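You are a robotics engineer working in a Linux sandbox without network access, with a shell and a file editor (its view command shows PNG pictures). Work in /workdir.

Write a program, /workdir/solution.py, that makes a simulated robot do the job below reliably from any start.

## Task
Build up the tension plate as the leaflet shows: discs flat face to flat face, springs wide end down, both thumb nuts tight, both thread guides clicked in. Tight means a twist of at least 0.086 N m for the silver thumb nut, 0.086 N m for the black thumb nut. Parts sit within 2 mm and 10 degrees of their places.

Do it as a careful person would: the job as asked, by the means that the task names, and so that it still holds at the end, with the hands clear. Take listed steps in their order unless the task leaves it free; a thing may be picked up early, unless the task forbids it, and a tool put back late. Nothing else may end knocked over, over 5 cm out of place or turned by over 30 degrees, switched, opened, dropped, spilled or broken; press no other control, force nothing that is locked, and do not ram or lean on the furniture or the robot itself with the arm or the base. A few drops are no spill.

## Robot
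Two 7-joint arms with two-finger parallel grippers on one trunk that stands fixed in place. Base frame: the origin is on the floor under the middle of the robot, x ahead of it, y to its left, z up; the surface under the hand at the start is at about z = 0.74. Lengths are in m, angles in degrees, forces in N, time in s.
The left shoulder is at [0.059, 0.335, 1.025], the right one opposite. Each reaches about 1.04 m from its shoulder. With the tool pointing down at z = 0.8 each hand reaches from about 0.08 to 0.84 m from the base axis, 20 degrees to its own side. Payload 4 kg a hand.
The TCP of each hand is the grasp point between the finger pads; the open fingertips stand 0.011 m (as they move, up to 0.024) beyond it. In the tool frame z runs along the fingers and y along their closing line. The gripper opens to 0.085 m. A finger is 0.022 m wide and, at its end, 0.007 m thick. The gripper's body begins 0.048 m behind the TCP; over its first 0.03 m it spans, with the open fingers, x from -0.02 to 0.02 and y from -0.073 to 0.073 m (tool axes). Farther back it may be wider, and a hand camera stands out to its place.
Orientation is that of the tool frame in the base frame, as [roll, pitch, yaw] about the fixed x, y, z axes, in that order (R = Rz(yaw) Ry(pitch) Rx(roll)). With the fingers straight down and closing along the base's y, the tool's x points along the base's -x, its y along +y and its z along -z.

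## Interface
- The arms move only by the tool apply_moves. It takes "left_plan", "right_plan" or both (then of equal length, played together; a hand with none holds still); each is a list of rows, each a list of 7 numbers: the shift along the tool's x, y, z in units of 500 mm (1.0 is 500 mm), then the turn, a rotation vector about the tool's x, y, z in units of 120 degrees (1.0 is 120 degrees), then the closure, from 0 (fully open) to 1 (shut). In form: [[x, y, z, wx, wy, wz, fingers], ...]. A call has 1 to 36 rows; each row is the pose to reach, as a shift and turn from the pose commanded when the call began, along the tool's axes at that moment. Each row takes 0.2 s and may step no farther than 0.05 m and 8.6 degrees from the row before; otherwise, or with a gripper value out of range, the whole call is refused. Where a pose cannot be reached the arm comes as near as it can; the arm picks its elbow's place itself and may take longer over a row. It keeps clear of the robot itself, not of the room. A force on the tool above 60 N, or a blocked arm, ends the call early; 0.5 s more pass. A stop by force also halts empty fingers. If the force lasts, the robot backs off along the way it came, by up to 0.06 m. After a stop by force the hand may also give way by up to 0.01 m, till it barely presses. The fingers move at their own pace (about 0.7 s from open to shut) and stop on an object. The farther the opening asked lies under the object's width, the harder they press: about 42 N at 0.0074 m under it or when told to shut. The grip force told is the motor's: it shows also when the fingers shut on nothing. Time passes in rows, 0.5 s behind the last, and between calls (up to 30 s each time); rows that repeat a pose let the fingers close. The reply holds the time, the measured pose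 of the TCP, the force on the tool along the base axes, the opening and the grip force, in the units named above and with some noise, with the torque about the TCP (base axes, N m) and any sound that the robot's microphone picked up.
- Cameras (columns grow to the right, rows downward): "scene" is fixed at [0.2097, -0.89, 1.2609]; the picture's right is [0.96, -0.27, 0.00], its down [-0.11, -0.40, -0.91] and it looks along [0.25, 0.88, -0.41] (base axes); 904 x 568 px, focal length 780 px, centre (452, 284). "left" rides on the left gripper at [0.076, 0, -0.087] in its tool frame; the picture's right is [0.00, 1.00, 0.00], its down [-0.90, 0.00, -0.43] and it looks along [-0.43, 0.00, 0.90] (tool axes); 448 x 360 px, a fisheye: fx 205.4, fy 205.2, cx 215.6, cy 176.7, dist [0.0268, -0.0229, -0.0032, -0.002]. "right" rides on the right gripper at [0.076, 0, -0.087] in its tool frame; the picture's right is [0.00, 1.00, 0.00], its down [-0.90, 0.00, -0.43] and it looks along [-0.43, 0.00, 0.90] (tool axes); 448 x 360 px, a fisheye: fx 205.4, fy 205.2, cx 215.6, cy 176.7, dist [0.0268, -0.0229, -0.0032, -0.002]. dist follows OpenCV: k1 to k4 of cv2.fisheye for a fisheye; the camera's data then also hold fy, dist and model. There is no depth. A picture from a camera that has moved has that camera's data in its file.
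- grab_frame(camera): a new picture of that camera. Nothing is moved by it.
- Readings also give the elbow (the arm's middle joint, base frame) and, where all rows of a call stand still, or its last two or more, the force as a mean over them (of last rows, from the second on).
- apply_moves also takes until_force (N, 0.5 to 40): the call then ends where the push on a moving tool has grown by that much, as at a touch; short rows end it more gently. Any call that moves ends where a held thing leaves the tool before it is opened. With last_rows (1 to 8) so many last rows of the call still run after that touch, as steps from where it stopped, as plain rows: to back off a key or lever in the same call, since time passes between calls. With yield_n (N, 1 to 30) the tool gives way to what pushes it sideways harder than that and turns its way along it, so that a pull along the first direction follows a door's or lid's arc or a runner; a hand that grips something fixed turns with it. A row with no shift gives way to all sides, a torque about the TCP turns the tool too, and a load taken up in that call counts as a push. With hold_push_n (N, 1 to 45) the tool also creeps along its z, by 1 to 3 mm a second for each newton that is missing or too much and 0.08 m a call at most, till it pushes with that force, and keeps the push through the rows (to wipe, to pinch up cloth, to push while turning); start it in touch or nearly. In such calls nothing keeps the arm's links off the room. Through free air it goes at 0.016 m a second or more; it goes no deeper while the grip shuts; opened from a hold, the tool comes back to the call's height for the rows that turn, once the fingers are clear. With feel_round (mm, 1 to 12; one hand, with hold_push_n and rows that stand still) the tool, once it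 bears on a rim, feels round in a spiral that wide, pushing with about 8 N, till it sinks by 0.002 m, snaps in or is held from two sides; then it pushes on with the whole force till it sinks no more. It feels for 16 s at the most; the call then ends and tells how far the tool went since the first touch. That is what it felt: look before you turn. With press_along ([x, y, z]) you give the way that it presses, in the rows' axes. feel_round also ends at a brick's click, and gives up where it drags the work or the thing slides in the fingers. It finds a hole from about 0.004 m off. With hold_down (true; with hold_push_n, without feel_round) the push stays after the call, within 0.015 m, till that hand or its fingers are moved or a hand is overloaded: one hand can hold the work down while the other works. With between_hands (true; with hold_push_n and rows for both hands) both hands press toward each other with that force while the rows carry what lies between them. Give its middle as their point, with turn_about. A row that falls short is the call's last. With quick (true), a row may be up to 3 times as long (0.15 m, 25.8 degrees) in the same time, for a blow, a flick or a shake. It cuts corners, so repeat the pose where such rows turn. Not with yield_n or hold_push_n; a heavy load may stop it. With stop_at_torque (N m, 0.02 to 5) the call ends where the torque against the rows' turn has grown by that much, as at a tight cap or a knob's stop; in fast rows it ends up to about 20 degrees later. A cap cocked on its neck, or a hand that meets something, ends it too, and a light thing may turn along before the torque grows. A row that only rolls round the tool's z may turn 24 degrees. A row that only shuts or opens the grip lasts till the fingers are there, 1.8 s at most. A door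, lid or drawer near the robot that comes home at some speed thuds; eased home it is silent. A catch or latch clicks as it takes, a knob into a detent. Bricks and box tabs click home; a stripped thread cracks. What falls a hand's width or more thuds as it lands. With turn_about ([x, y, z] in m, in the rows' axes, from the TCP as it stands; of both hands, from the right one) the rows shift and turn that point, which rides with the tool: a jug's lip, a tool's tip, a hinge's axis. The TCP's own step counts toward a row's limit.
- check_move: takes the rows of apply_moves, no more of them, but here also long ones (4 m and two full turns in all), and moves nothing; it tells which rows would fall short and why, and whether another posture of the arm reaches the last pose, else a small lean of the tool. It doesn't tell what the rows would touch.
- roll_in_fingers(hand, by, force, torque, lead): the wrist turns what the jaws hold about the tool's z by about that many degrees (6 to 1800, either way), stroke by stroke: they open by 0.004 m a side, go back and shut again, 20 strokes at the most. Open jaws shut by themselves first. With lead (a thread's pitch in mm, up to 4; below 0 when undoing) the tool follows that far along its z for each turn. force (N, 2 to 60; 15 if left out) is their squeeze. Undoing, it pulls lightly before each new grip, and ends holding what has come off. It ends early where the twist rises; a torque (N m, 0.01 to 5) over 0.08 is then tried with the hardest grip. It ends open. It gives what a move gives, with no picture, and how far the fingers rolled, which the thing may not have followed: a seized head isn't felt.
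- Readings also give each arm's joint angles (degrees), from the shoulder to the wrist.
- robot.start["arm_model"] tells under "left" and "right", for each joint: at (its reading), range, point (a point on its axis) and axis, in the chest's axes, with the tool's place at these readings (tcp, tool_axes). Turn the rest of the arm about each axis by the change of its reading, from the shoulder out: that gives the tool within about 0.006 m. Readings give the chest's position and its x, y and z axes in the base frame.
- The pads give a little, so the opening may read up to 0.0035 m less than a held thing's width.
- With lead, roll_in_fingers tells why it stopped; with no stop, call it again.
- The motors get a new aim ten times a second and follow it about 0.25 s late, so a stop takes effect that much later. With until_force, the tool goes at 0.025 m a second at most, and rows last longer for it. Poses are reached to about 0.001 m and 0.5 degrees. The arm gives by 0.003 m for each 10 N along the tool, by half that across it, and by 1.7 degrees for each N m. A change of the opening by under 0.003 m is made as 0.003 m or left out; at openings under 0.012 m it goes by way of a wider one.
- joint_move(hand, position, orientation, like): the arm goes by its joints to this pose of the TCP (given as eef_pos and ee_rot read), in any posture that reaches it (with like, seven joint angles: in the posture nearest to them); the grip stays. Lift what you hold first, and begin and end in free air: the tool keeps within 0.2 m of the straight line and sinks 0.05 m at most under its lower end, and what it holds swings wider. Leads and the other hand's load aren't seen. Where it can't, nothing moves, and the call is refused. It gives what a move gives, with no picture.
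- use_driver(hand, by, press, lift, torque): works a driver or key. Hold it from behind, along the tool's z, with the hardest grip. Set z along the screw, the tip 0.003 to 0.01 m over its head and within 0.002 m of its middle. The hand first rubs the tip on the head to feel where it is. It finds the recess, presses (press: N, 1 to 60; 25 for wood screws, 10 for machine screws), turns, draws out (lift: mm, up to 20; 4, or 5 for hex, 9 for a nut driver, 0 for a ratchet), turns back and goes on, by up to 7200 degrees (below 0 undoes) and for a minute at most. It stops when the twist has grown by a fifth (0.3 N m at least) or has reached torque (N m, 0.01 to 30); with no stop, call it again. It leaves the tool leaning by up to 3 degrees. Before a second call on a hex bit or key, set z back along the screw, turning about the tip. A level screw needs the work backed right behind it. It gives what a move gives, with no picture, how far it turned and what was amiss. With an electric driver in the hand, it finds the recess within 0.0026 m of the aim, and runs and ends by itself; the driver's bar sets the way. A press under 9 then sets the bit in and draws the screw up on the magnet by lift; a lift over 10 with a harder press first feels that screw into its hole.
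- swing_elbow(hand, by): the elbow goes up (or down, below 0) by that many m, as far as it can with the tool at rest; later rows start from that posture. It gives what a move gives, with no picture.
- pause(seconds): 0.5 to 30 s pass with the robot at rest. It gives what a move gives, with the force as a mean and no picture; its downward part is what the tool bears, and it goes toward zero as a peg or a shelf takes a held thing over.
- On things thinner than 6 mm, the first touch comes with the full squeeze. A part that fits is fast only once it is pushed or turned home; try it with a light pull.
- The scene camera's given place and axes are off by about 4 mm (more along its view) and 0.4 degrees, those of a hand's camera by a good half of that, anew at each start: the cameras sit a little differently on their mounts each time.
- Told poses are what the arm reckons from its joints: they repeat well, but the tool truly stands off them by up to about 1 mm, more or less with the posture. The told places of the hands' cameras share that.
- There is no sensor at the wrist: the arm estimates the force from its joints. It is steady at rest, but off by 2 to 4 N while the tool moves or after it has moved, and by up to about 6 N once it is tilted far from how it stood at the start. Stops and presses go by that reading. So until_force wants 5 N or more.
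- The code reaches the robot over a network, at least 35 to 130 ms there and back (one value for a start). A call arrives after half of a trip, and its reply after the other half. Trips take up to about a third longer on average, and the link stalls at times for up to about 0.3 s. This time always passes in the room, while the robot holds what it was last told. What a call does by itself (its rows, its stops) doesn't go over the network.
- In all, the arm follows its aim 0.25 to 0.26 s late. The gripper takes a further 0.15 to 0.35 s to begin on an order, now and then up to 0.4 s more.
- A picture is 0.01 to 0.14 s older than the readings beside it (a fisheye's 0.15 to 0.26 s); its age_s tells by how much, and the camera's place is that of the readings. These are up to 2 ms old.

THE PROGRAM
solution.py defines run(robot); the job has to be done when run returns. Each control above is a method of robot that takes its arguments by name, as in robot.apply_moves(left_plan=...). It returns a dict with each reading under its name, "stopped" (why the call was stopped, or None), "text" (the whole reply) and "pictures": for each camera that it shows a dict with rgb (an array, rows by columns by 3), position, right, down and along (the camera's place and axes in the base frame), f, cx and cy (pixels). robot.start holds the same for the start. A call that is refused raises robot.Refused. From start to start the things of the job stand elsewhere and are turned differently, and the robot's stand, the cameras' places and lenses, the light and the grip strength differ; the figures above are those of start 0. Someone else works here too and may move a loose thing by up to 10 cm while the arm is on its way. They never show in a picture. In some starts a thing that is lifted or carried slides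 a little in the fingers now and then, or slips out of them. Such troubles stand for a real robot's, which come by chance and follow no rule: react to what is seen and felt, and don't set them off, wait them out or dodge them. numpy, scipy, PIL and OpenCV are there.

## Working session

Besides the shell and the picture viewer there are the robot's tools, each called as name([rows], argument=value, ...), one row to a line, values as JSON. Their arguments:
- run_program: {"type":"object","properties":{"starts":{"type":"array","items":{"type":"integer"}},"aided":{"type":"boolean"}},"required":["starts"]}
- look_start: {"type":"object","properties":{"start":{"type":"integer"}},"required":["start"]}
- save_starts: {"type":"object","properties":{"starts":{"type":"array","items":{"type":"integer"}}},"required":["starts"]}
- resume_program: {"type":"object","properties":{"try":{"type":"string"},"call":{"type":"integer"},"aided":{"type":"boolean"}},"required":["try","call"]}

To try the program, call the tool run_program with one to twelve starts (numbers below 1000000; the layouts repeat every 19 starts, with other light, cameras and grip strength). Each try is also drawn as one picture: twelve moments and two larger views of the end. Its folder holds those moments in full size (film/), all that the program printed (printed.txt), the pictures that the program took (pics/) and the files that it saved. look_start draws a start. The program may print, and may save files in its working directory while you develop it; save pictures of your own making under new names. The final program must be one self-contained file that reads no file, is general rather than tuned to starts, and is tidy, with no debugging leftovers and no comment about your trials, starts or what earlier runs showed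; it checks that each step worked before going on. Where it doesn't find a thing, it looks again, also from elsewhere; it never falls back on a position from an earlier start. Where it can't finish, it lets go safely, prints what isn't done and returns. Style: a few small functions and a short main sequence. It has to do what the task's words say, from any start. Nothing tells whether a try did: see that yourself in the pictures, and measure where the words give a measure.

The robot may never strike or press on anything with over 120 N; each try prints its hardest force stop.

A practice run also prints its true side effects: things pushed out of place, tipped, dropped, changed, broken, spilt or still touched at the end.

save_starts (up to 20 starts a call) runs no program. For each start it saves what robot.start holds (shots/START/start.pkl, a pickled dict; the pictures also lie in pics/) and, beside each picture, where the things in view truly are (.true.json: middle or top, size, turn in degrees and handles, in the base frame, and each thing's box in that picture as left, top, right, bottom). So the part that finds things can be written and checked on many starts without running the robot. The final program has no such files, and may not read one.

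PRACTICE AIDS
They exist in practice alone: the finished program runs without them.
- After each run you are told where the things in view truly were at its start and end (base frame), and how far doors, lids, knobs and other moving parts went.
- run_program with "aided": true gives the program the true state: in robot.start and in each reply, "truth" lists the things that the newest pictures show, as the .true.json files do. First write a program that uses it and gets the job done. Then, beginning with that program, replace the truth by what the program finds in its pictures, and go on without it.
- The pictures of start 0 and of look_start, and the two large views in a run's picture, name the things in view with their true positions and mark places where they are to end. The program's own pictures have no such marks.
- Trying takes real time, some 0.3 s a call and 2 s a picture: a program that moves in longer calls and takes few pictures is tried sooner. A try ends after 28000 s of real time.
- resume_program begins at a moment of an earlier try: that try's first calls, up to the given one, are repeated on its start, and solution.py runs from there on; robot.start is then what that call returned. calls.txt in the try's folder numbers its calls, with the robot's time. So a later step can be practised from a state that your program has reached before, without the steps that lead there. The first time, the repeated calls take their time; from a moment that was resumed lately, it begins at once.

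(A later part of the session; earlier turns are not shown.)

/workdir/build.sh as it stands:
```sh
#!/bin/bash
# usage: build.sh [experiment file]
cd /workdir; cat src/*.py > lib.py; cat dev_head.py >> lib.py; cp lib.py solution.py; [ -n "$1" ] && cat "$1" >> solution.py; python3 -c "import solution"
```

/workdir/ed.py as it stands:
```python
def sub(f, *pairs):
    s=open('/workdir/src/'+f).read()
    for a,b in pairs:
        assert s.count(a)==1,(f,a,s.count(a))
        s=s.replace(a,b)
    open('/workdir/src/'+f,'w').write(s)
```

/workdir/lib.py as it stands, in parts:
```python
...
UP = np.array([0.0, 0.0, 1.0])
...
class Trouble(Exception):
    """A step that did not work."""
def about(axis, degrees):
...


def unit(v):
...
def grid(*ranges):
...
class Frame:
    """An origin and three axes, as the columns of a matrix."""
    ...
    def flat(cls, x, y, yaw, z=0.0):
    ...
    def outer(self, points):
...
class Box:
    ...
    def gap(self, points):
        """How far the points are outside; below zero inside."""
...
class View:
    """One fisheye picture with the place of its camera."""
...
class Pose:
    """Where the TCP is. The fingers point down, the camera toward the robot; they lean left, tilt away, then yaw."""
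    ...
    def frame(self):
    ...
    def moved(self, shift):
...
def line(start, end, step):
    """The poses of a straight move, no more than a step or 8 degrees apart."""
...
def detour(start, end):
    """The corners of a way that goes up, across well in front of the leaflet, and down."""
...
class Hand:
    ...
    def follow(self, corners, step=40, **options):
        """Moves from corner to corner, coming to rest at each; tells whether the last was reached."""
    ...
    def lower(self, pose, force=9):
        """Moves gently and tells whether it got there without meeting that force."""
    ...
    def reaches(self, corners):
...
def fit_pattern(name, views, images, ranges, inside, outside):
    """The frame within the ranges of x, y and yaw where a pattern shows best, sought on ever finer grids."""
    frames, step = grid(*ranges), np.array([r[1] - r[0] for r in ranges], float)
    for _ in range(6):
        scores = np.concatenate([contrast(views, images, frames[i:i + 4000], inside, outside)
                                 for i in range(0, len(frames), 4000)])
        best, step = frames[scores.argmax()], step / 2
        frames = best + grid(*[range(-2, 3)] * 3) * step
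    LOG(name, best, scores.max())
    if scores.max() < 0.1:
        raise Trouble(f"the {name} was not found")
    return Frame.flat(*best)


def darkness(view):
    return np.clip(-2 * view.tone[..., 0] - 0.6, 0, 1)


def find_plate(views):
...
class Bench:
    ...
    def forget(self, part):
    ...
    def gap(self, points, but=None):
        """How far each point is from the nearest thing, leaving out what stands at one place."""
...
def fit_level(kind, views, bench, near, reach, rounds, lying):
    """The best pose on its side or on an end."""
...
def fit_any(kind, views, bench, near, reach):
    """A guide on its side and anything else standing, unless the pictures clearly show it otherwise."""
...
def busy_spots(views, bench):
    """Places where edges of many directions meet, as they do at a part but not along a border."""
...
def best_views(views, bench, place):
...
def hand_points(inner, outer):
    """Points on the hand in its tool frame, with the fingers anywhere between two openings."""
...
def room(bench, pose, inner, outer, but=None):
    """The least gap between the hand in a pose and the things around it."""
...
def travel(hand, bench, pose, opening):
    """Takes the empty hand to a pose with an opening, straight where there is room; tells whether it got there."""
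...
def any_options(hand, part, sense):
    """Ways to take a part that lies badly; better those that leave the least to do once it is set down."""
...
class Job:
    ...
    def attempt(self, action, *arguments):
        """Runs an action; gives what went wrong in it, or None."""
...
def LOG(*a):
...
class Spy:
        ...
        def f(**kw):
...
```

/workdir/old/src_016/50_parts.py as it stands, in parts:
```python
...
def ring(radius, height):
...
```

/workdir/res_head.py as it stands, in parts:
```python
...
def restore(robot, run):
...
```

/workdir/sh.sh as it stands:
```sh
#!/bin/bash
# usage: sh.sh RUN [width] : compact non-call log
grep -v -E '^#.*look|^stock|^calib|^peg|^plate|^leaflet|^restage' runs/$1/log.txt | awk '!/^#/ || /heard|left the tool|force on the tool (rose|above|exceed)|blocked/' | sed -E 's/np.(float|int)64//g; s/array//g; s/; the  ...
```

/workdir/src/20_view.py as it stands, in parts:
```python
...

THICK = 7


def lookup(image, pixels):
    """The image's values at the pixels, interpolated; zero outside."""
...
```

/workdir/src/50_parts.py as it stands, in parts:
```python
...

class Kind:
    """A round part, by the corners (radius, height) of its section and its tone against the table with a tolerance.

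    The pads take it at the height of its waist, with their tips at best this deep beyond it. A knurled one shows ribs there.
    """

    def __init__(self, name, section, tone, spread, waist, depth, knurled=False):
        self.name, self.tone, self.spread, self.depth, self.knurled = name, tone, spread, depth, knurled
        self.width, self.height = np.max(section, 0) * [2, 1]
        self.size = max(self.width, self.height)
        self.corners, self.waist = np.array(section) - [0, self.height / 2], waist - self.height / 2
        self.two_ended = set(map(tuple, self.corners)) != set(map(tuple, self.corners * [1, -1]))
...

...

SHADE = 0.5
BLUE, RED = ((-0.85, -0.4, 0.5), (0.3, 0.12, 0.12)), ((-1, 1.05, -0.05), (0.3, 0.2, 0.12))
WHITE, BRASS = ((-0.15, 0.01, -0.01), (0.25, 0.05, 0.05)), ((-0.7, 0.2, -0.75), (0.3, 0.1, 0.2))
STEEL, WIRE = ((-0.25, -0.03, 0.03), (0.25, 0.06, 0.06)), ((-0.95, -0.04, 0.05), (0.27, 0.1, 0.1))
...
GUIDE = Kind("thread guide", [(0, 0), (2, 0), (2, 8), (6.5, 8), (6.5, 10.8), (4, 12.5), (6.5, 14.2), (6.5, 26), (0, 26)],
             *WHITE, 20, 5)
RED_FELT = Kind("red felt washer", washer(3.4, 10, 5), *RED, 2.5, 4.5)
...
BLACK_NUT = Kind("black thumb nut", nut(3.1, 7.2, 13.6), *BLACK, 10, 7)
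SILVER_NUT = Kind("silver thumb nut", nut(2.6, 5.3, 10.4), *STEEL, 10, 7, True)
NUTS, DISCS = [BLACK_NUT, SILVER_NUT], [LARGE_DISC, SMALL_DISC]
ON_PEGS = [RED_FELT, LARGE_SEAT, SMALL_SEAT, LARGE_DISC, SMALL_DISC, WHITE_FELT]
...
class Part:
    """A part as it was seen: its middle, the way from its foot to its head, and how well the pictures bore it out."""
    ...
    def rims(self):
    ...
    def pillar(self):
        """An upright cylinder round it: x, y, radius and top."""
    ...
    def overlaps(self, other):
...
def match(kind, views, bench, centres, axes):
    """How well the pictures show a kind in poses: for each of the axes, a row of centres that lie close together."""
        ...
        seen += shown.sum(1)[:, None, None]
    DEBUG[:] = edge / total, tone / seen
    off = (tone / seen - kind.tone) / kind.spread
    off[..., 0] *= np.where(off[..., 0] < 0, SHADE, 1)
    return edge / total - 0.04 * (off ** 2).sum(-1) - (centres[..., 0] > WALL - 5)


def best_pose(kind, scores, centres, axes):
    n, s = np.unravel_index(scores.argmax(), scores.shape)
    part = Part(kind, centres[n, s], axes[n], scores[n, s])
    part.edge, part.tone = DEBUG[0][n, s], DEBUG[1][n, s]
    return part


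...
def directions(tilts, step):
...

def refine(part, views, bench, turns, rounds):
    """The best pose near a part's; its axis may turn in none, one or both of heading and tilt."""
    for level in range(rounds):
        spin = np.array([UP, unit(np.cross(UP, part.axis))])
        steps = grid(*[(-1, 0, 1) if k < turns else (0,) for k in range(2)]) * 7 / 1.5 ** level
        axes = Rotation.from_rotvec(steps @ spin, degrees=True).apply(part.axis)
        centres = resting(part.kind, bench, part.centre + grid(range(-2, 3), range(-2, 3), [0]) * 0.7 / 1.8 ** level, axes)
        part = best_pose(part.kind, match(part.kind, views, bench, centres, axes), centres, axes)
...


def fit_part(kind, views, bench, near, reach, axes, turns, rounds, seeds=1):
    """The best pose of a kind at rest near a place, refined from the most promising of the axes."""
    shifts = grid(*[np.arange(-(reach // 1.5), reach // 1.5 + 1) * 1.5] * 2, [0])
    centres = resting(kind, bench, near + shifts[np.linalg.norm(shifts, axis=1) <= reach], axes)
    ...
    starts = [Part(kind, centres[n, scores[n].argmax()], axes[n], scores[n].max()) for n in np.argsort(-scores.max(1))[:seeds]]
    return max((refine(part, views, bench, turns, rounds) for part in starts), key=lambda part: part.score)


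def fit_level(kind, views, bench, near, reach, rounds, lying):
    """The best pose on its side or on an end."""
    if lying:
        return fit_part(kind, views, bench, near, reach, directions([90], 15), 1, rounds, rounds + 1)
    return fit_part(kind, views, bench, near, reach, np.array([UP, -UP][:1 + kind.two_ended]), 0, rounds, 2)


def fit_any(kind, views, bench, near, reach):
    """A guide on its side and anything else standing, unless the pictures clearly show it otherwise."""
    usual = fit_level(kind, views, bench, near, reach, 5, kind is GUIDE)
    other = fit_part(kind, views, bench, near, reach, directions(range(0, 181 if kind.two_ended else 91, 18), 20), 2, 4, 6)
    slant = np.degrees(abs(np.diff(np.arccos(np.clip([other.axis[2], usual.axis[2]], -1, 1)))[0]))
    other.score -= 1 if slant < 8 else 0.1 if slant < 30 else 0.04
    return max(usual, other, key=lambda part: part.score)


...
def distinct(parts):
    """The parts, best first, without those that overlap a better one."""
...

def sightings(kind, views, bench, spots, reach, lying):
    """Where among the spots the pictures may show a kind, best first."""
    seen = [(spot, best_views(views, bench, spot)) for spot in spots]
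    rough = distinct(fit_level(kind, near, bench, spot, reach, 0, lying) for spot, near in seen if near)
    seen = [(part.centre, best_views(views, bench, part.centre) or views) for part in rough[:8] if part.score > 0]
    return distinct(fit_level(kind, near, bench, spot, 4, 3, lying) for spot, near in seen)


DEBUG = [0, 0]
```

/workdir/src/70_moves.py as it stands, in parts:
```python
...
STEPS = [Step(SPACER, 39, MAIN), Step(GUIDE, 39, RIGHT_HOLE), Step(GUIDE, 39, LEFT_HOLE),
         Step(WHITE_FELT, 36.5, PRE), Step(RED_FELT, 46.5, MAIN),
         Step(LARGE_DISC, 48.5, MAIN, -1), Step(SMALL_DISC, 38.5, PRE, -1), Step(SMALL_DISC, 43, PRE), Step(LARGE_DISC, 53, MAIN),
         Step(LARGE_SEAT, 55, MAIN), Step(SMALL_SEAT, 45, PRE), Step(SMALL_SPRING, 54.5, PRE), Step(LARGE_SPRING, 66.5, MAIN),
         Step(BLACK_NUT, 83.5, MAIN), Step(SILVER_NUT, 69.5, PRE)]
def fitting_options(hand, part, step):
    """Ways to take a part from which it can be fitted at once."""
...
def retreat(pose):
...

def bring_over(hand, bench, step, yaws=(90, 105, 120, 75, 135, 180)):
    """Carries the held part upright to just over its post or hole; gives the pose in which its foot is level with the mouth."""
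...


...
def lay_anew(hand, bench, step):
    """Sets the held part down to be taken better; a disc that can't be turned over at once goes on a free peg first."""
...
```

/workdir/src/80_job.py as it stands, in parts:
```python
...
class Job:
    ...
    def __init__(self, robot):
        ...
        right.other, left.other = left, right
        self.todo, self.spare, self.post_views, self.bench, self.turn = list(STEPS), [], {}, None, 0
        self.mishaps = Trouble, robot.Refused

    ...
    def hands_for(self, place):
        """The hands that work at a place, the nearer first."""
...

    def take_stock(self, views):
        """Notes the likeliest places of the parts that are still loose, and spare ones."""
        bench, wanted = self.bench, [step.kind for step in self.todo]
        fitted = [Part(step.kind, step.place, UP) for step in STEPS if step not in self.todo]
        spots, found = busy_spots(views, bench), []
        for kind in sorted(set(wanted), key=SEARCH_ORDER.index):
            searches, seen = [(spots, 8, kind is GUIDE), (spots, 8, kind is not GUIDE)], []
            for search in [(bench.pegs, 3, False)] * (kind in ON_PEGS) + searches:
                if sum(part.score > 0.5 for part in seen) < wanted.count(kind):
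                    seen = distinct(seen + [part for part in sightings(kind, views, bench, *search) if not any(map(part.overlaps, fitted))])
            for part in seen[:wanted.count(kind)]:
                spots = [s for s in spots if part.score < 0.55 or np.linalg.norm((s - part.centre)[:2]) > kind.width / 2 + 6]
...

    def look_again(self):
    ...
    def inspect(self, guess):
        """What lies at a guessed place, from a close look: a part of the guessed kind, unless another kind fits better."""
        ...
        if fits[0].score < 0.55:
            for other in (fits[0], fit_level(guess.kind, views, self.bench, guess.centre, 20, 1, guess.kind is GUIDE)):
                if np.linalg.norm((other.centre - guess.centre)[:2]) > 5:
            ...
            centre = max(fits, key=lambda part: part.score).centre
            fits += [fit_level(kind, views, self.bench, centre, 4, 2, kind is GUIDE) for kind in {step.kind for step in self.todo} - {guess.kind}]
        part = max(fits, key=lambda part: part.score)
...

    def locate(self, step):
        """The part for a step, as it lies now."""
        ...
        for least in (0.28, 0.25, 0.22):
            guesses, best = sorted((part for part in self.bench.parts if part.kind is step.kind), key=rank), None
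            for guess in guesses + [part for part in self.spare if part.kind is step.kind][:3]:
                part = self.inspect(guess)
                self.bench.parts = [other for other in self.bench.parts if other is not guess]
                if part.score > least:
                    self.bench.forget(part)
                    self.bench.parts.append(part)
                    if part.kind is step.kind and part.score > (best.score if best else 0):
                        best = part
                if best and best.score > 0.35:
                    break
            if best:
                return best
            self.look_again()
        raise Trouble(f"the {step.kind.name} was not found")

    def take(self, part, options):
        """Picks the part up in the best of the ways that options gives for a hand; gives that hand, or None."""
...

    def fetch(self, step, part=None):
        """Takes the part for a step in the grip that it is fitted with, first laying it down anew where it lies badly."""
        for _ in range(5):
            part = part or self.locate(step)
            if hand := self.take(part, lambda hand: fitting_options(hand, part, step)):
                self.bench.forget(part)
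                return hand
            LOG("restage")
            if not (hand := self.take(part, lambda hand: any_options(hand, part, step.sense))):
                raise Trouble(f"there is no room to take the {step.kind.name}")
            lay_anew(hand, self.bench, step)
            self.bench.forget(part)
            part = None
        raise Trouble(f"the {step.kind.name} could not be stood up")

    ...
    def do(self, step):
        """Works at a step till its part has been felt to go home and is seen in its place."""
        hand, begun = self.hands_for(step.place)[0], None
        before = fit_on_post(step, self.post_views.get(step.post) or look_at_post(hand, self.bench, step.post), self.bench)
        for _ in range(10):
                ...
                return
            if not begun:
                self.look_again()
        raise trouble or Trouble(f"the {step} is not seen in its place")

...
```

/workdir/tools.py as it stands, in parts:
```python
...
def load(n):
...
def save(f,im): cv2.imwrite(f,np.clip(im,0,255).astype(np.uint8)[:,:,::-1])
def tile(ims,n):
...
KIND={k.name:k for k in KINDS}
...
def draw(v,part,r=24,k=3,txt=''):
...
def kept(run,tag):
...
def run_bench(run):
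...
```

```bash
cd /workdir && cat > t35.py <<'EOF'
from tools import *
lib.LOG=lambda *a:None
ims=[]
for run,name,near,n in (('033_start6','small tension disc',(-73,261,21),-1),('033_start7','small spring seat',(-71,112,19),-1),('033_start1','large tension disc',(61,-13,2),-1),('033_start2','small beehive spring',(-17,97,7),-1)):
    B=run_bench(run); f=sorted(glob.glob(f'runs/{run}/k*_again.pkl'))[n]; tag=f.split('/')[-1][:-4]
    d=pickle.load(open(f,'rb')); V=[]
    for p,t,e,a in d['views']:
        v=View(p,t,np.zeros(6),Frame.flat(0,0,0)); v.eye,v.axes=e,a; V.append(v)
    near=np.array(near,float); W=best_views(V,B,near); t0=time.time()
    p=fit_any(KIND[name],W,B,near,9); print(run,p.centre,p.axis,p.score,time.time()-t0, fit_level(KIND[name],W,B,near,8,3,False).score, len(busy_spots(V,B)))
    ims+=[draw(v,p,30,3) for v in W]+[draw(W[0],p,30,3)*0]*(4-len(W))
save('/tmp/a.png',tile(ims,8))
EOF
python3 t35.py
```

```text
033_start6 [-73.66 259.98  22.16] [-0.22 -0.72 -0.65] 0.30346938726242284 0.8477587699890137 -0.1041659435690434 122
033_start7 [-65.27 110.02   6.51] [-0.52  0.28  0.81] 0.27621966293356504 0.6743648052215576 0.21124411792371667 80
033_start1 [ 60.9  -12.46   2.05] [ 0.  0. -1.] 0.5918488669403184 0.8453402519226074 0.5906681934122221 87
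033_start2 [-17.27  97.     7.  ] [0. 0. 1.] 0.32548840668182605 0.7833251953125 0.32548511352979387 55
```

View /tmp/a.png

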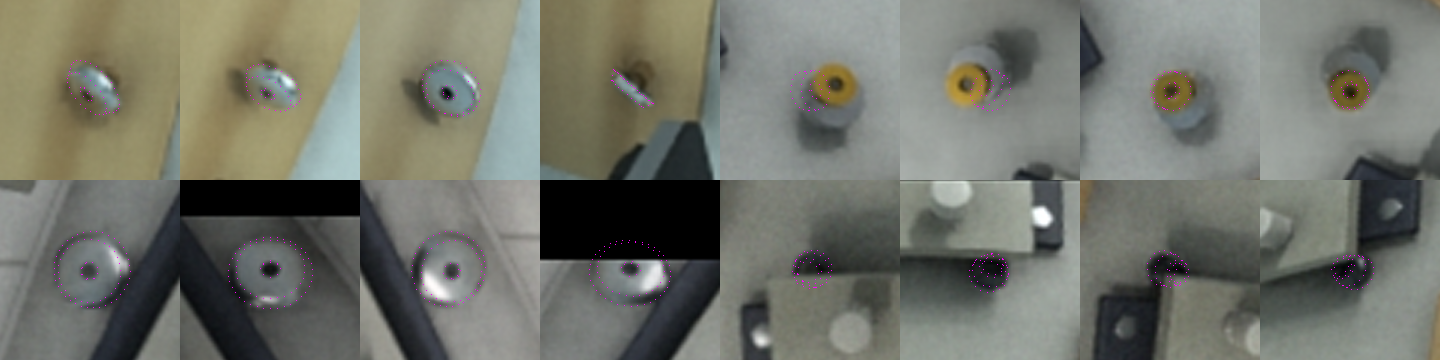

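```bash
cd /workdir && python3 - <<'EOF'
from ed import sub
sub('50_parts.py',
('''def refine(part, views, bench, turns, rounds):
    """The best pose near a part's; its axis may turn in none, one or both of heading and tilt."""
    for level in range(rounds):
        spin = np.array([UP, unit(np.cross(UP, part.axis))])
        steps = grid(*[(-1, 0, 1) if k < turns else (0,) for k in range(2)]) * 7 / 1.5 ** level
        axes = Rotation.from_rotvec(steps @ spin, degrees=True).apply(part.axis)
        centres''','''def axes_near(axis, posture, step):
    """An axis and those a step from it, turned as far as a posture leaves free: not at all, in heading, or in tilt too."""
    steps = grid(*[(-step, 0, step) if k < posture else (0,) for k in range(2)])
    return Rotation.from_rotvec(steps @ [UP, unit(np.cross(UP, axis))], degrees=True).apply(axis)


def refine(part, views, bench, posture, rounds):
    """The best pose at rest near a part's."""
    for level in range(rounds):
        axes = axes_near(part.axis, posture, 7 / 1.5 ** level)
        centres'''),
('''def fit_part(kind, views, bench, near, reach, axes, turns, rounds, seeds=1):
    """The best pose of a kind at rest near a place, refined from the most promising of the axes."""
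''','''def refine_aloft(part, views, bench):
    """The best pose near or above a part's, whatever may bear it there."""
    for level, heights in enumerate([range(-2, 10)] + [range(-3, 4)] * 4):
        axes = axes_near(part.axis, LEANING, 8 / 1.3 ** level)
        centres = np.tile(part.centre + grid(range(-4, 5), range(-4, 5), heights) * 2 / 1.9 ** level, (len(axes), 1, 1))
        part = best_pose(part.kind, match(part.kind, views, bench, centres, axes), centres, axes)
    return part


def fit_part(kind, views, bench, near, reach, rounds, posture):
    """The best pose of a kind at rest near a place, in so many rounds of refining the most promising axes."""
    axes, seeds = {STANDING: (np.array([UP, -UP][:1 + kind.two_ended]), 2), LYING: (directions([90], 15), rounds + 1),
                   LEANING: (directions(range(0, 181 if kind.two_ended else 91, 18), 20), rounds + 2)}[posture]
'''),
('''refine(part, views, bench, turns, rounds) for part in starts''','''refine(part, views, bench, posture, rounds) for part in starts'''),
('''def fit_level(kind, views, bench, near, reach, rounds, lying):
    """The best pose on its side or on an end."""
    if lying:
        return fit_part(kind, views, bench, near, reach, directions([90], 15), 1, rounds, rounds + 1)
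    return fit_part(kind, views, bench, near, reach, np.array([UP, -UP][:1 + kind.two_ended]), 0, rounds, 2)


''',''),
('''    usual = fit_level(kind, views, bench, near, reach, 5, kind is GUIDE)
    other = fit_part(kind, views, bench, near, reach, directions(range(0, 181 if kind.two_ended else 91, 18), 20), 2, 4, 6)
''','''    usual = fit_part(kind, views, bench, near, reach, 5, kind.posture)
    other = fit_part(kind, views, bench, near, reach, 4, LEANING)
    aloft = [refine_aloft(part, views, bench) for part in (usual, other)] if max(usual.score, other.score) < 0.5 else []
'''),
('''    return max(usual, other, key=lambda part: part.score)
''','''    return max([usual, other] + [replace(part, score=part.score - 0.15) for part in aloft], key=lambda part: part.score)
'''),
('''def sightings(kind, views, bench, spots, reach, lying):''','''def sightings(kind, views, bench, spots, reach, posture):'''),
('''fit_level(kind, near, bench, spot, reach, 0, lying)''','''fit_part(kind, near, bench, spot, reach, 0, posture)'''),
('''fit_level(kind, near, bench, spot, 4, 3, lying)''','''fit_part(kind, near, bench, spot, 4, 3, posture)'''),
('''class Kind:
''','''STANDING, LYING, LEANING = range(3)


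class Kind:
'''),
('''waist, depth, knurled=False):
        self.name, self.tone, self.spread, self.depth, self.knurled = name, tone, spread, depth, knurled
''','''waist, depth, knurled=False, posture=STANDING):
        self.name, self.tone, self.spread = name, tone, spread
        self.depth, self.knurled, self.posture = depth, knurled, posture
'''),
('''*WHITE, 20, 5)''','''*WHITE, 20, 5, posture=LYING)'''),
('''*STEEL, 10, 7, True)''','''*STEEL, 10, 7, knurled=True)'''),
('''    part = Part(kind, centres[n, s], axes[n], scores[n, s])
    part.edge, part.tone = DEBUG[0][n, s], DEBUG[1][n, s]
    return part
''','''    return Part(kind, centres[n, s], axes[n], scores[n, s])
'''),
('''    DEBUG[:] = edge / total, tone / seen
''',''),('''

DEBUG = [0, 0]
''','\n'),('SHADE = 0.5\n',''),('< 0, SHADE, 1)','< 0, 0.5, 1)  # a part in the shade looks darker'))
sub('20_view.py',('THICK = 7\n\n\n',''),('THICK)','7)'))
sub('70_moves.py',
('''def bring_over(''','''def shifts_to_room(bench, part):
    """Level shifts that a part is free to make, those first that end with the most room around and above it."""
    least = min(bench.gap(part.rims).min(), 0) - 1
    funnel = part.centre + np.vstack([ring(25, 0)[::5], ring(55, 30)[::12], ring(90, 90)[::18]])
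    shifts = [about("z", yaw) @ [length, 0, 0] for yaw, length in product(range(0, 360, 15), (25, 50, 90))]
    free = [shift for shift in shifts if part.centre[0] + shift[0] > -170
            and all(bench.gap(part.rims + share * shift).min() > least for share in np.linspace(0, 1, 20))]
    return sorted(free, key=lambda shift: np.linalg.norm(shift) / 10 - bench.gap(funnel + shift).clip(None, 5).sum())


def shove(hand, bench, part):
    """Pushes a part that can't be taken toward more room with the shut fingertips; gives its shift, or None."""
    stances = sorted(product(hand.side * np.arange(0, 271, 30), range(-45, 46, 15), (0, -20, 20)),
                     key=lambda a: abs(a[0] - 90 * hand.side) / 10 + abs(a[1]) + abs(a[2]))
    for shift, angles, aside in product(shifts_to_room(bench, part)[:15], stances, (0, -0.3, 0.3)):
        points, way = Pose(np.zeros(3), *angles).frame.outer(hand_points(0, 0)), unit(shift)
        tip = points[points[:, 2] < points[:, 2].min() + 3]
        behind = part.centre - way * (part.pillar[2] + 14) + aside * part.kind.width * np.cross(UP, way) - tip.mean(0)
        start = Pose(np.r_[behind[:2], part.rims[:, 2].min() + 1.5 - tip[:, 2].min()], *angles)
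        end = start.moved(shift + 8 * way)
        poses = [start, *line(start, end, 8), *line(start, retreat(start)[0], 8), *retreat(start), *retreat(end)]
        if all(room(bench, pose, 0, 0) > 0.7 for pose in poses) and hand.reaches(detour(hand.pose, start) + [end] + retreat(end)):
            LOG("shove", shift, start)
            if travel(hand, bench, retreat(start)[0], 0) and hand.lower(start, 6):
                hand.lower(end, 6)
            hand.follow(retreat(hand.pose), 15)
            return shift


def bring_over('''))
sub('80_job.py',
('''        self.todo, self.spare, self.post_views, self.bench, self.turn = list(STEPS), [], {}, None, 0
''','''        self.todo, self.bench, self.turn = list(STEPS), None, 0
        self.spare, self.inspected, self.post_views = [], [], {}
'''),
('''        fitted = [Part(step.kind, step.place, UP) for step in STEPS if step not in self.todo]
''',''),
('''            searches, seen = [(spots, 8, kind is GUIDE), (spots, 8, kind is not GUIDE)], []
            for search in [(bench.pegs, 3, False)] * (kind in ON_PEGS) + searches:
                if sum(part.score > 0.5 for part in seen) < wanted.count(kind):
                    seen = distinct(seen + [part for part in sightings(kind, views, bench, *search) if not any(map(part.overlaps, fitted))])
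''','''            postures, seen = [kind.posture, STANDING if kind.posture is LYING else LYING], []
            postures += [LEANING] * (kind is self.todo[0].kind and len(self.inspected) > 3)
            for search in [(bench.pegs, 3, STANDING)] * (kind in ON_PEGS) + [(spots, 8, posture) for posture in postures]:
                if sum(part.score > 0.5 for part in seen) < wanted.count(kind):
                    seen = distinct(seen + list(filter(self.is_loose, sightings(kind, views, bench, *search))))
'''),
('''    def take_stock(self, views):''','''    def is_loose(self, part):
        """Whether a sighting is not just one of what has been fitted."""
        return not any(part.overlaps(Part(step.kind, step.place, UP)) for step in STEPS if step not in self.todo)

    def take_stock(self, views):'''),
('''fit_level(guess.kind, views, self.bench, guess.centre, 20, 1, guess.kind is GUIDE)''','''fit_part(guess.kind, views, self.bench, guess.centre, 20, 1, guess.kind.posture)'''),
('''fit_level(kind, views, self.bench, centre, 4, 2, kind is GUIDE)''','''fit_part(kind, views, self.bench, centre, 4, 2, kind.posture)'''),
('''    def locate(self, step):''','''    def visits(self, part):
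        """How often its place has been inspected for the step at hand."""
        return sum(map(part.overlaps, self.inspected))

    def trust(self, part):
        return part.score - 0.08 * self.visits(part)

    def locate(self, step):'''),
('''            guesses, best = sorted((part for part in self.bench.parts if part.kind is step.kind), key=rank), None
            for guess in guesses + [part for part in self.spare if part.kind is step.kind][:3]:
                part = self.inspect(guess)
                self.bench.parts = [other for other in self.bench.parts if other is not guess]
                if part.score > least:
                    self.bench.forget(part)
                    self.bench.parts.append(part)
                    if part.kind is step.kind and part.score > (best.score if best else 0):
                        best = part
                if best and best.score > 0.35:
                    break
            if best:
                return best
''','''            guesses, found = sorted((part for part in self.bench.parts if part.kind is step.kind), key=rank), {}
            for guess in guesses + sorted((part for part in self.spare if part.kind is step.kind), key=self.trust)[::-1][:3]:
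                part = self.inspect(guess)
                self.bench.parts = [other for other in self.bench.parts if other is not guess]
                if part.score > least and self.is_loose(part):
                    self.bench.forget(part)
                    self.bench.parts.append(part)
                    if part.kind is step.kind:
                        found[part] = self.trust(part)
                self.inspected.append(part if part in found else guess)
                if found.get(part, 0) > 0.35:
                    break
            if found:
                return max(found, key=found.get)
'''),
('''    def fetch(self, step, part=None):''','''    def shove(self, part):
        """Has one of the hands push the part to a better place; tells whether there was a way."""
        self.bench.forget(part)
        shifts = (shove(hand, self.bench, part) for hand in self.hands_for(part.centre))
        shift = next((shift for shift in shifts if shift is not None), np.zeros(3))
        self.bench.parts.append(replace(part, centre=part.centre + shift))
        return shift.any()

    def fetch(self, step, part=None):'''),
('''        for _ in range(5):
            part = part or self.locate(step)
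            if hand := self.take(part, lambda hand: fitting_options(hand, part, step)):
                self.bench.forget(part)
                return hand
            LOG("restage")
            if not (hand := self.take(part, lambda hand: any_options(hand, part, step.sense))):
                raise Trouble(f"there is no room to take the {step.kind.name}")
            lay_anew(hand, self.bench, step)
            self.bench.forget(part)
            part = None
''','''        for _ in range(6):
            part = begun or self.locate(step)
            if not begun and self.visits(part) > 3 and self.shove(part):
                continue
            if hand := self.take(part, lambda hand: fitting_options(hand, part, step)):
                self.bench.forget(part)
                return hand
            LOG("restage")
            if hand := self.take(part, lambda hand: any_options(hand, part, step.sense)):
                lay_anew(hand, self.bench, step)
                self.bench.forget(part)
            elif begun or not self.shove(part):
                raise Trouble(f"there is no room to take the {step.kind.name}")
            begun = None
'''),
('def fetch(self, step, part=None):','def fetch(self, step, begun=None):'),
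('''        hand, begun = self.hands_for(step.place)[0], None
''','''        hand, begun, last_turn, self.inspected = self.hands_for(step.place)[0], None, self.turn + 8, []
'''),
('''            if not begun:
                self.look_again()
''','''            if self.turn > last_turn:
                break
            if not begun:
                self.look_again()
'''))
EOF
grep -n 'fit_level' src/*.py; ./build.sh; sed -i 's/, fit_level(KIND\[name\],W,B,near,8,3,False).score//' t35.py; python3 t35.py; cat > t36.py <<'EOF'
# regression of fit_any on the close looks of a run
from tools import *
lib.LOG=lambda *a:None
for run in sys.argv[1:]:
    B=run_bench(run)
    for d in kept(run,'close'):
        name,g,c,a,s=d['info']
        if s>0.52: continue
        t0=time.time(); p=fit_any(KIND[name],d['views'],B,g,9)
        if np.linalg.norm(p.centre-c)>0.5 or p.axis@a<0.995: print(run,name,c.round(1),a.round(1),f'{s:.2f} ->',p.centre.round(1),p.axis.round(1),f'{p.score:.2f} {time.time()-t0:.1f}s',flush=True)
EOF
(python3 t36.py 019_start{20,22,24,26,28,29} > /tmp/o1 & python3 t36.py 019_start3{0..5} > /tmp/o2; wait; cat /tmp/o1 /tmp/o2)
```

```text
033_start6 [-73.66 259.98  22.16] [-0.22 -0.72 -0.65] 0.30346938726242284 1.2959089279174805 122
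033_start7 [-70.85 112.    19.58] [0. 0. 1.] 0.6193564216571381 1.0806479454040527 80
033_start1 [ 60.9  -12.46   2.05] [ 0.  0. -1.] 0.5918488669403184 0.804654598236084 87
033_start2 [-17.27  97.     7.  ] [0. 0. 1.] 0.32548840668182605 1.2364273071289062 55
019_start26 blue spacer barrel [-120.9 -380.7    6.5] [-1.  -0.3  0. ] 0.07 -> [-145.9 -382.7    5. ] [0. 0. 1.] -1.31 1.4s
019_start30 thread guide [ 150.5 -249.6    6.5] [-0.9  0.4  0. ] 0.49 -> [ 137.  -244.     6.5] [ 0.9 -0.4  0. ] 0.28 1.6s
019_start30 large beehive spring [-117.7   23.2    8.5] [0. 0. 1.] -0.05 -> [-124.3   15.3   28.5] [-0.9  0.1 -0.4] -0.17 1.6s
019_start30 large beehive spring [113.7 309.3   8.5] [0. 0. 1.] -0.03 -> [114.6 295.3   9. ] [0. 0. 1.] -0.50 1.6s
019_start30 large beehive spring [219.2 219.9  11.6] [ 0.9 -0.   0.3] 0.44 -> [201.1 220.2   8.8] [-0.9 -0.1 -0.4] 0.43 1.6s
019_start34 thread guide [-83.3 209.9  22. ] [0. 0. 1.] 0.44 -> [-82.1 205.7  27.5] [-0.5  0.   0.9] 0.15 1.7s
019_start34 thread guide [ 89.2 275.8   6.5] [-0.8  0.6  0. ] 0.10 -> [ 95.1 278.6   6.5] [-0.6  0.8  0. ] 0.08 1.7s
019_start34 thread guide [76.4 71.7  6.5] [-1.  0.  0.] 0.15 -> [63.6 80.   6.5] [0.9 0.4 0. ] 0.10 1.7s
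019_start34 large beehive spring [32.5 73.2 19.4] [ 0.6 -0.7  0.3] 0.23 -> [38.9 76.9 16.1] [-0.2  1.  -0.2] 0.22 1.5s
019_start34 large beehive spring [ 99.1 266.9  10.3] [ 0.6 -0.8  0.2] 0.19 -> [102.2 270.7  11.5] [ 0.6 -0.8  0.3] 0.18 1.4s
019_start34 large beehive spring [-35.5 -74.5  17.5] [-0.9 -0.  -0.5] 0.18 -> [-37.3 -75.2  20.6] [0.8 0.  0.6] 0.15 1.4s
019_start34 large beehive spring [-120.5  213.5    8.5] [0. 0. 1.] -0.09 -> [-84.2 211.8  20. ] [0. 0. 1.] -0.69 1.4s
019_start34 large beehive spring [220.8 325.3  11.7] [0.9 0.  0.4] 0.32 -> [204.4 327.4  10.1] [-0.8  0.  -0.6] 0.21 1.4s
019_start34 large beehive spring [-100.5    2.8    8.5] [0. 0. 1.] 0.18 -> [-99.3   1.3   9. ] [0. 0. 1.] 0.12 1.4s
019_start34 large beehive spring [-35.6 -20.7  16.8] [-0.9  0.  -0.4] 0.18 -> [-26.1 -34.3  44.8] [-0.5 -0.1 -0.9] 0.07 1.4s
019_start34 large beehive spring [188.2 268.4   8.5] [0. 0. 1.] -0.06 -> [193.4 272.1   9. ] [0. 0. 1.] -0.51 1.4s
```

```bash
cd /workdir && for s in 1 2 6 7; do awk '/^#/{n=$1} /DROPPED/{last=n" "$0} END{print last}' runs/033_start$s/log.txt; done; cat > mkres.sh <<'EOF'
#!/bin/bash
# usage: mkres.sh RUN FIRSTSTEP NSTEPS : experiment that goes on with the job from a resumed moment
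cat res_head.py > expr.py; cat >> expr.py <<EOT
def run(robot):
    robot = Spy(robot); job = restore(robot, '$1'); job.todo = STEPS[$2:]
    for h in job.hands: h.opening = h.width
    job.bench.pillars += [Part(s.kind, s.place, UP).pillar for s in STEPS[:$2]]
    job.look_again()
    for _ in range($3):
        LOG("=====", job.todo[0])
        if t := job.attempt(job.do, job.todo[0]): print(t); break
        job.todo.pop(0)
EOT
./build.sh expr.py
EOF
chmod +x mkres.sh; ./mkres.sh 033_start1 8 1
```

```text
#692 DROPPED large tension disc at [  0.   -33.04 132.92]
#958 DROPPED small beehive spring at [-20.    79.94 140.  ]
#425 DROPPED small tension disc at [-74.25 258.45 120.71]
#1137 DROPPED small spring seat at [-58.11  91.36 140.  ]
```

resume_program(try="033_start1", call=692)

```text
start 1: the program ran to its end; ended at 3753 s after 1091 calls; force stops 0; side effects: none; picture: runs/034_start1/film.png
truly, at the start (base frame, m): white felt washer middle [0.405, 0.416, 0.762], turned 101.0 degrees; small tension disc middle [0.416, 0.361, 0.759], turned 101.0 degrees; small tension disc middle [0.426, 0.306, 0.762], turned 101.0 degrees; small spring seat middle [0.436, 0.251, 0.762], turned 101.0 degrees; small beehive spring middle [0.33, 0.265, 0.747], turned -5.0 degrees; blue spacer barrel middle [0.384, 0.065, 0.745], turned 41.0 degrees; red felt washer middle [0.42, -0.11, 0.762], turned 92.0 degrees; large tension disc middle [0.422, -0.166, 0.759], turned 92.0 degrees; large tension disc middle [0.424, -0.222, 0.762], turned 92.0 degrees; large spring seat middle [0.426, -0.278, 0.762], turned 92.0 degrees; large beehive spring middle [0.599, -0.317, 0.749], turned -44.0 degrees; silver thumb nut middle [0.323, 0.054, 0.748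], turned 60.0 degrees; thread guide middle [0.361, 0.132, 0.747], turned 104.0 degrees; black thumb nut middle [0.355, -0.211, 0.748], turned 108.0 degrees; thread guide middle [0.319, -0.069, 0.747], turned 7.0 degrees; leaflet middle [0.62, 0.048, 0.887], turned -86.0 degrees
truly, at the end (base frame, m): 
there is no room to take the large tension disc
```

```bash
cd /workdir; ./sh.sh 034_start1 140 | grep -v -E '^width|^sunk' | head -40; ./mkres.sh 033_start2 11 1
```

```text
===== large tension disc at the main post
inspect large tension disc [60.7 -12.5 2.0] 0.5 -> [61.1 -12.6 2.0] [0. 0. -1.] 0.6
shove [-0. -90. 0.] Poseplace=[52.6, 17.5 , 27.4], yaw=0, tilt=15, lean=0
inspect large tension disc [61.1 -102.6 2.0] 0.6 -> [85.6 -89.2 14.1] [0.9 0.1 0.2] 0.2
TROUBLE there is no room to take the large tension disc
post 0.1 0.1 -1.0
inspect large tension disc [62.3 -30.1 2.0] 0.3 -> [62.8 -30.2 2.0] [0. 0. -1.] 0.5
shove [-0. -90. 0.] Poseplace=[54.3, -0.1, 27.4], yaw=0, tilt=15, lean=0
inspect large tension disc [62.8 -120.2 2.0] 0.5 -> [84.8 -134.0 14.5] [-0.9 -0.0 -0.4] 0.2
inspect large tension disc [-29.7 80. 23.0] 0.2 -> [-51.1 75.5 15.1] [-0.9 -0.0 -0.1] 0.1
inspect large tension disc [201.7 -219.5 2.0] 0.1 -> [203.2 -248.3 33.4] [-0.9 -0.0 -0.3] 0.5
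TROUBLE there is no room to take the large tension disc
post 0.1 0.1 -1.0
inspect large tension disc [63.4 -34.5 3.2] 0.5 -> [63.8 -34.6 2.0] [0. 0. -1.] 0.5
shove [-0. -90. 0.] Poseplace=[55.2, -4.5, 27.4], yaw=0, tilt=15, lean=0
inspect large tension disc [63.8 -124.6 2.0] 0.5 -> [92.7 -150. 2.8] [0.9 0.0 0.1] 0.2
inspect large tension disc [41.6 103.6 14.7] 0.3 -> [43.0 105.9 15.0] [-1. -0.0 0.] 0.2
TROUBLE there is no room to take the large tension disc
post 0.1 0.1 -1.0
inspect large tension disc [64.1 -40.4 2.0] 0.5 -> [64.2 -40.5 2.0] [0. 0. -1.] 0.6
shove [-0. -90. 0.] Poseplace=[55.6, -10.4, 27.4], yaw=0, tilt=15, lean=0
inspect large tension disc [64.2 -130.5 2.0] 0.6 -> [96.3 -148. 6.0] [-0.8 -0.1 -0.4] 0.2
inspect large tension disc [203.2 -222.1 8.7] 0.5 -> [204.3 -265.2 31.5] [-0.9 -0.0 -0.3] 0.5
TROUBLE there is no room to take the large tension disc
post 0.1 0.1 -1.0
inspect large tension disc [64.1 -53.2 2.8] 0.4 -> [64.6 -53.6 2.0] [0. 0. -1.] 0.6
shove [-0. -90. 0.] Poseplace=[56.0, -23.7, 27.4], yaw=-30, tilt=15, lean=0
inspect large tension disc [64.6 -143.6 2.0] 0.6 -> [91.2 -144.4 14.9] [-0.9 -0.0 -0.2] 0.2
inspect large tension disc [189.4 -213.8 13.9] 0.1 -> [204.9 -236.2 13.0] [0.9 0. 0.3] 0.6
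TROUBLE there is no room to take the large tension disc
post 0.1 0.1 -1.0
inspect large tension disc [63.7 -70.8 2.0] 0.5 -> [64.1 -70.5 2.0] [0. 0. -1.] 0.6
shove [-0. -90. 0.] Poseplace=[64.6, -40.4 , 27.4], yaw=0, tilt=15, lean=0
inspect large tension disc [64.1 -160.5 2.0] 0.6 -> [88.5 -153.9 14.8] [-0.9 0. -0.3] 0.2
inspect large tension disc [63.2 -93.4 3.7] 0.5 -> [63.9 -93.9 2.0] [0. 0. -1.] 0.5
shove [-12.9 -48.3 0.] Poseplace=[63.4, -62.5, 27.4], yaw=0, tilt=15, lean=0
inspect large tension disc [50.9 -142.2 2.0] 0.5 -> [59.4 -116.9 2.0] [0. 0. -1.] 0.5
inspect large tension disc [202.1 -220.1 12.6] 0.5 -> [204.9 -256.3 29.7] [-0.9 -0.0 -0.3] 0.5
inspect large tension disc [158.3 -210.7 15.0] 0.1 -> [156.5 -213.1 13.6] [-0.1 0.9 0.3] 0.2
inspect large tension disc [82.5 -114.4 15.0] 0.2 -> [59.6 -117.0 2.0] [0. 0. -1.] 0.6
```

resume_program(try="033_start2", call=958)

```text
start 2: the program ran to its end; ended at 3403 s after 908 calls; force stops 0; side effects: none; picture: runs/035_start2/film.png
truly, at the start (base frame, m): white felt washer middle [0.372, 0.318, 0.762], turned 80.0 degrees; small tension disc middle [0.362, 0.263, 0.759], turned 80.0 degrees; small tension disc middle [0.352, 0.208, 0.762], turned 80.0 degrees; small spring seat middle [0.343, 0.153, 0.762], turned 80.0 degrees; small beehive spring middle [0.502, 0.313, 0.747], turned -139.0 degrees; blue spacer barrel middle [0.382, -0.069, 0.745], turned -148.0 degrees; red felt washer middle [0.436, -0.174, 0.762], turned 93.0 degrees; large tension disc middle [0.439, -0.23, 0.759], turned 93.0 degrees; large tension disc middle [0.443, -0.286, 0.762], turned 93.0 degrees; large spring seat middle [0.446, -0.342, 0.762], turned 93.0 degrees; large beehive spring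 middle [0.375, -0.222, 0.749], turned 8.0 degrees; silver thumb nut middle [0.429, 0.443, 0.748], turned 150.0 degrees; thread guide middle [0.351, -0.02, 0.747], turned -155.0 degrees; black thumb nut middle [0.29, -0.162, 0.748], turned -104.0 degrees; thread guide middle [0.374, -0.149, 0.747], turned -4.0 degrees; leaflet middle [0.622, -0.056, 0.887], turned -90.0 degrees
truly, at the end (base frame, m): small tension disc middle [0.479, 0.033, 0.778], turned 125.0 degrees; small tension disc middle [0.479, 0.033, 0.783], turned 98.0 degrees; small spring seat middle [0.479, 0.033, 0.784], turned -22.0 degrees; small beehive spring middle [0.48, 0.033, 0.794], turned 179.0 degrees; blue spacer barrel middle [0.48, -0.033, 0.779], turned -149.0 degrees; large tension disc middle [0.48, -0.033, 0.788], turned 71.0 degrees; large tension disc middle [0.48, -0.033, 0.793], turned -88.0 degrees; large spring seat middle [0.479, -0.033, 0.794], turned 114.0 degrees; large beehive spring middle [0.375, -0.222, 0.749], turned 8.0 degrees; silver thumb nut middle [0.429, 0.443, 0.748], turned 150.0 degrees; thread guide middle [0.48, -0.082, 0.779], turned -91.0 degrees; black thumb nut middle [0.29, -0.162, 0.748], turned -104.0 degrees; thread guide middle [0.48, 0.082, 0.779], turned 87.0 degrees; leaflet middle [0.622, -0.056, 0.887], turned -90.0 degrees; peg board middle [0.387, 0.23, 0.752], turned -100.0 degrees; peg board middle [0.471, -0.256, 0.752], turned -87.0 degrees
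```

```bash
cd /workdir; ./sh.sh 035_start2 140 | grep -v -E '^width|^sunk' | head -40
```

```text
===== small beehive spring at the pre-tension post
inspect small beehive spring [-177.0 -150. 7.1] 0.2 -> [-182.1 -147.9 7.6] [0.3 0.7 -0.5] 0.2
inspect small beehive spring [32.5 -76.4 15.1] 0.1 -> [43.1 -64.4 14.5] [-1. 0. 0.0] 0.1
inspect small beehive spring [15.0 -21.7 41.1] 0.1 -> [29.5 -12.4 14.3] [-0.9 0.0 -0.2] 0.1
inspect small beehive spring [-44.9 458.1 7.1] 0.1 -> silver thumb nut [-52.2 448.6 8.5] [0. 0. 1.] 0.2
inspect small beehive spring [-17.6 97. 8.2] 0.3 -> [-16.5 97. 7.] [0. 0. 1.] 0.2
inspect small beehive spring [90.5 159.3 9.5] 0.3 -> [95.5 158.5 8.2] [0.5 -0.8 0.1] 0.3
inspect small beehive spring [195.8 174.2 8.3] 0.3 -> [197. 172.5 8.2] [-0.7 0. -0.6] 0.4
TROUBLE there is no room to take the small beehive spring
post -0.2 -0.2 -0.5
inspect small beehive spring [-17.4 97.0 7.8] 0.3 -> [-16.7 97.0 7.] [0. 0. 1.] 0.2
inspect small beehive spring [33.5 101.0 6.3] 0.2 -> [33.7 101.0 6.6] [-1. 0.0 -0.0] 0.2
inspect small beehive spring [-23.1 -30.5 42.] 0.2 -> [-24.4 -31.9 42.8] [-0. 0.9 0.3] 0.1
inspect small beehive spring [-35.3 85.6 14.6] 0.1 -> [-38.0 84.1 14.2] [0.0 -0.9 0.2] 0.1
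grip left [40.7, 105.9 , 29.6], yaw=0, tilt=0, lean=-12 o22.4 False
TROUBLE the fingers did not close on the small beehive spring
post -0.2 -0.2 -0.5
inspect small beehive spring [11.7 -17.1 41.0] 0.2 -> [29.5 -10.2 14.3] [-0.9 0.0 -0.1] 0.2
inspect small beehive spring [-30.8 -74.6 14.8] 0.2 -> [-44.8 -73.0 10.9] [0.9 -0.1 0.2] 0.1
inspect small beehive spring [32.6 -76.4 15.1] 0.2 -> [40.3 -74.3 14.3] [-0.9 0.0 -0.2] 0.1
inspect small beehive spring [-23.3 -38.8 41.2] 0.1 -> [-40.0 -29.0 15.3] [0.9 -0.1 -0.4] 0.1
inspect small beehive spring [91.4 159.4 9.6] 0.4 -> [93.2 157.8 8.2] [0.6 -0.7 0.1] 0.3
inspect small beehive spring [-18.5 34.6 40.8] 0.2 -> [-39.3 30.1 14.9] [0.9 0. -0.3] 0.0
inspect small beehive spring [-36.7 84.5 14.5] 0.3 -> [-35.2 82.9 13.3] [0.6 -0.8 -0.0] 0.0
inspect small beehive spring [195.3 171.6 8.3] 0.3 -> silver thumb nut [178.1 164.9 8.5] [0. 0. 1.] -0.0
TROUBLE there is no room to take the small beehive spring
post -0.2 -0.2 +0.0
inspect small beehive spring [-17.4 97.1 7.7] 0.3 -> [-17.0 97.2 7.] [0. 0. 1.] 0.3
inspect small beehive spring [33.3 101.0 6.3] 0.2 -> [33.6 99.1 6.5] [-1. -0.0 -0.0] 0.2
inspect small beehive spring [-24.9 35.4 42.] 0.1 -> [-42.2 35.6 14.7] [0.9 0.2 -0.3] 0.0
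inspect small beehive spring [-31.5 -76.2 14.1] 0.1 -> [-31.8 -83.8 12.2] [0.3 0.9 0.] 0.0
grip left [-17.0, 108.6, 28.3], yaw=90, tilt=-10, lean=0 o28.3 False
#564 w 0.0 15.1 stopped in row 6 left hand: the held thing left the tool
TROUBLE the left hand did not get there stopped in row 6 left hand: the held thing left the tool
post -0.2 -0.2 +0.0
inspect small beehive spring [13.7 -19.1 40.7] 0.2 -> [9.3 -14.6 43.7] [-0.3 -0.7 0.5] 0.0
inspect small beehive spring [13.0 111.2 8.4] 0.2 -> [11.4 110.9 7.1] [0.6 -0.7 0.] 0.2
inspect small beehive spring [-31.0 -73.8 14.7] 0.2 -> [-43.7 -74.7 11.2] [0.9 -0.0 0.1] 0.1
inspect small beehive spring [36. -77.1 15.1] 0.1 -> [39.4 -73.3 14.1] [-1. 0.0 -0.0] 0.1
inspect small beehive spring [91.6 160.0 9.5] 0.3 -> [95.2 158.3 8.0] [0.5 -0.8 0.1] 0.2
```

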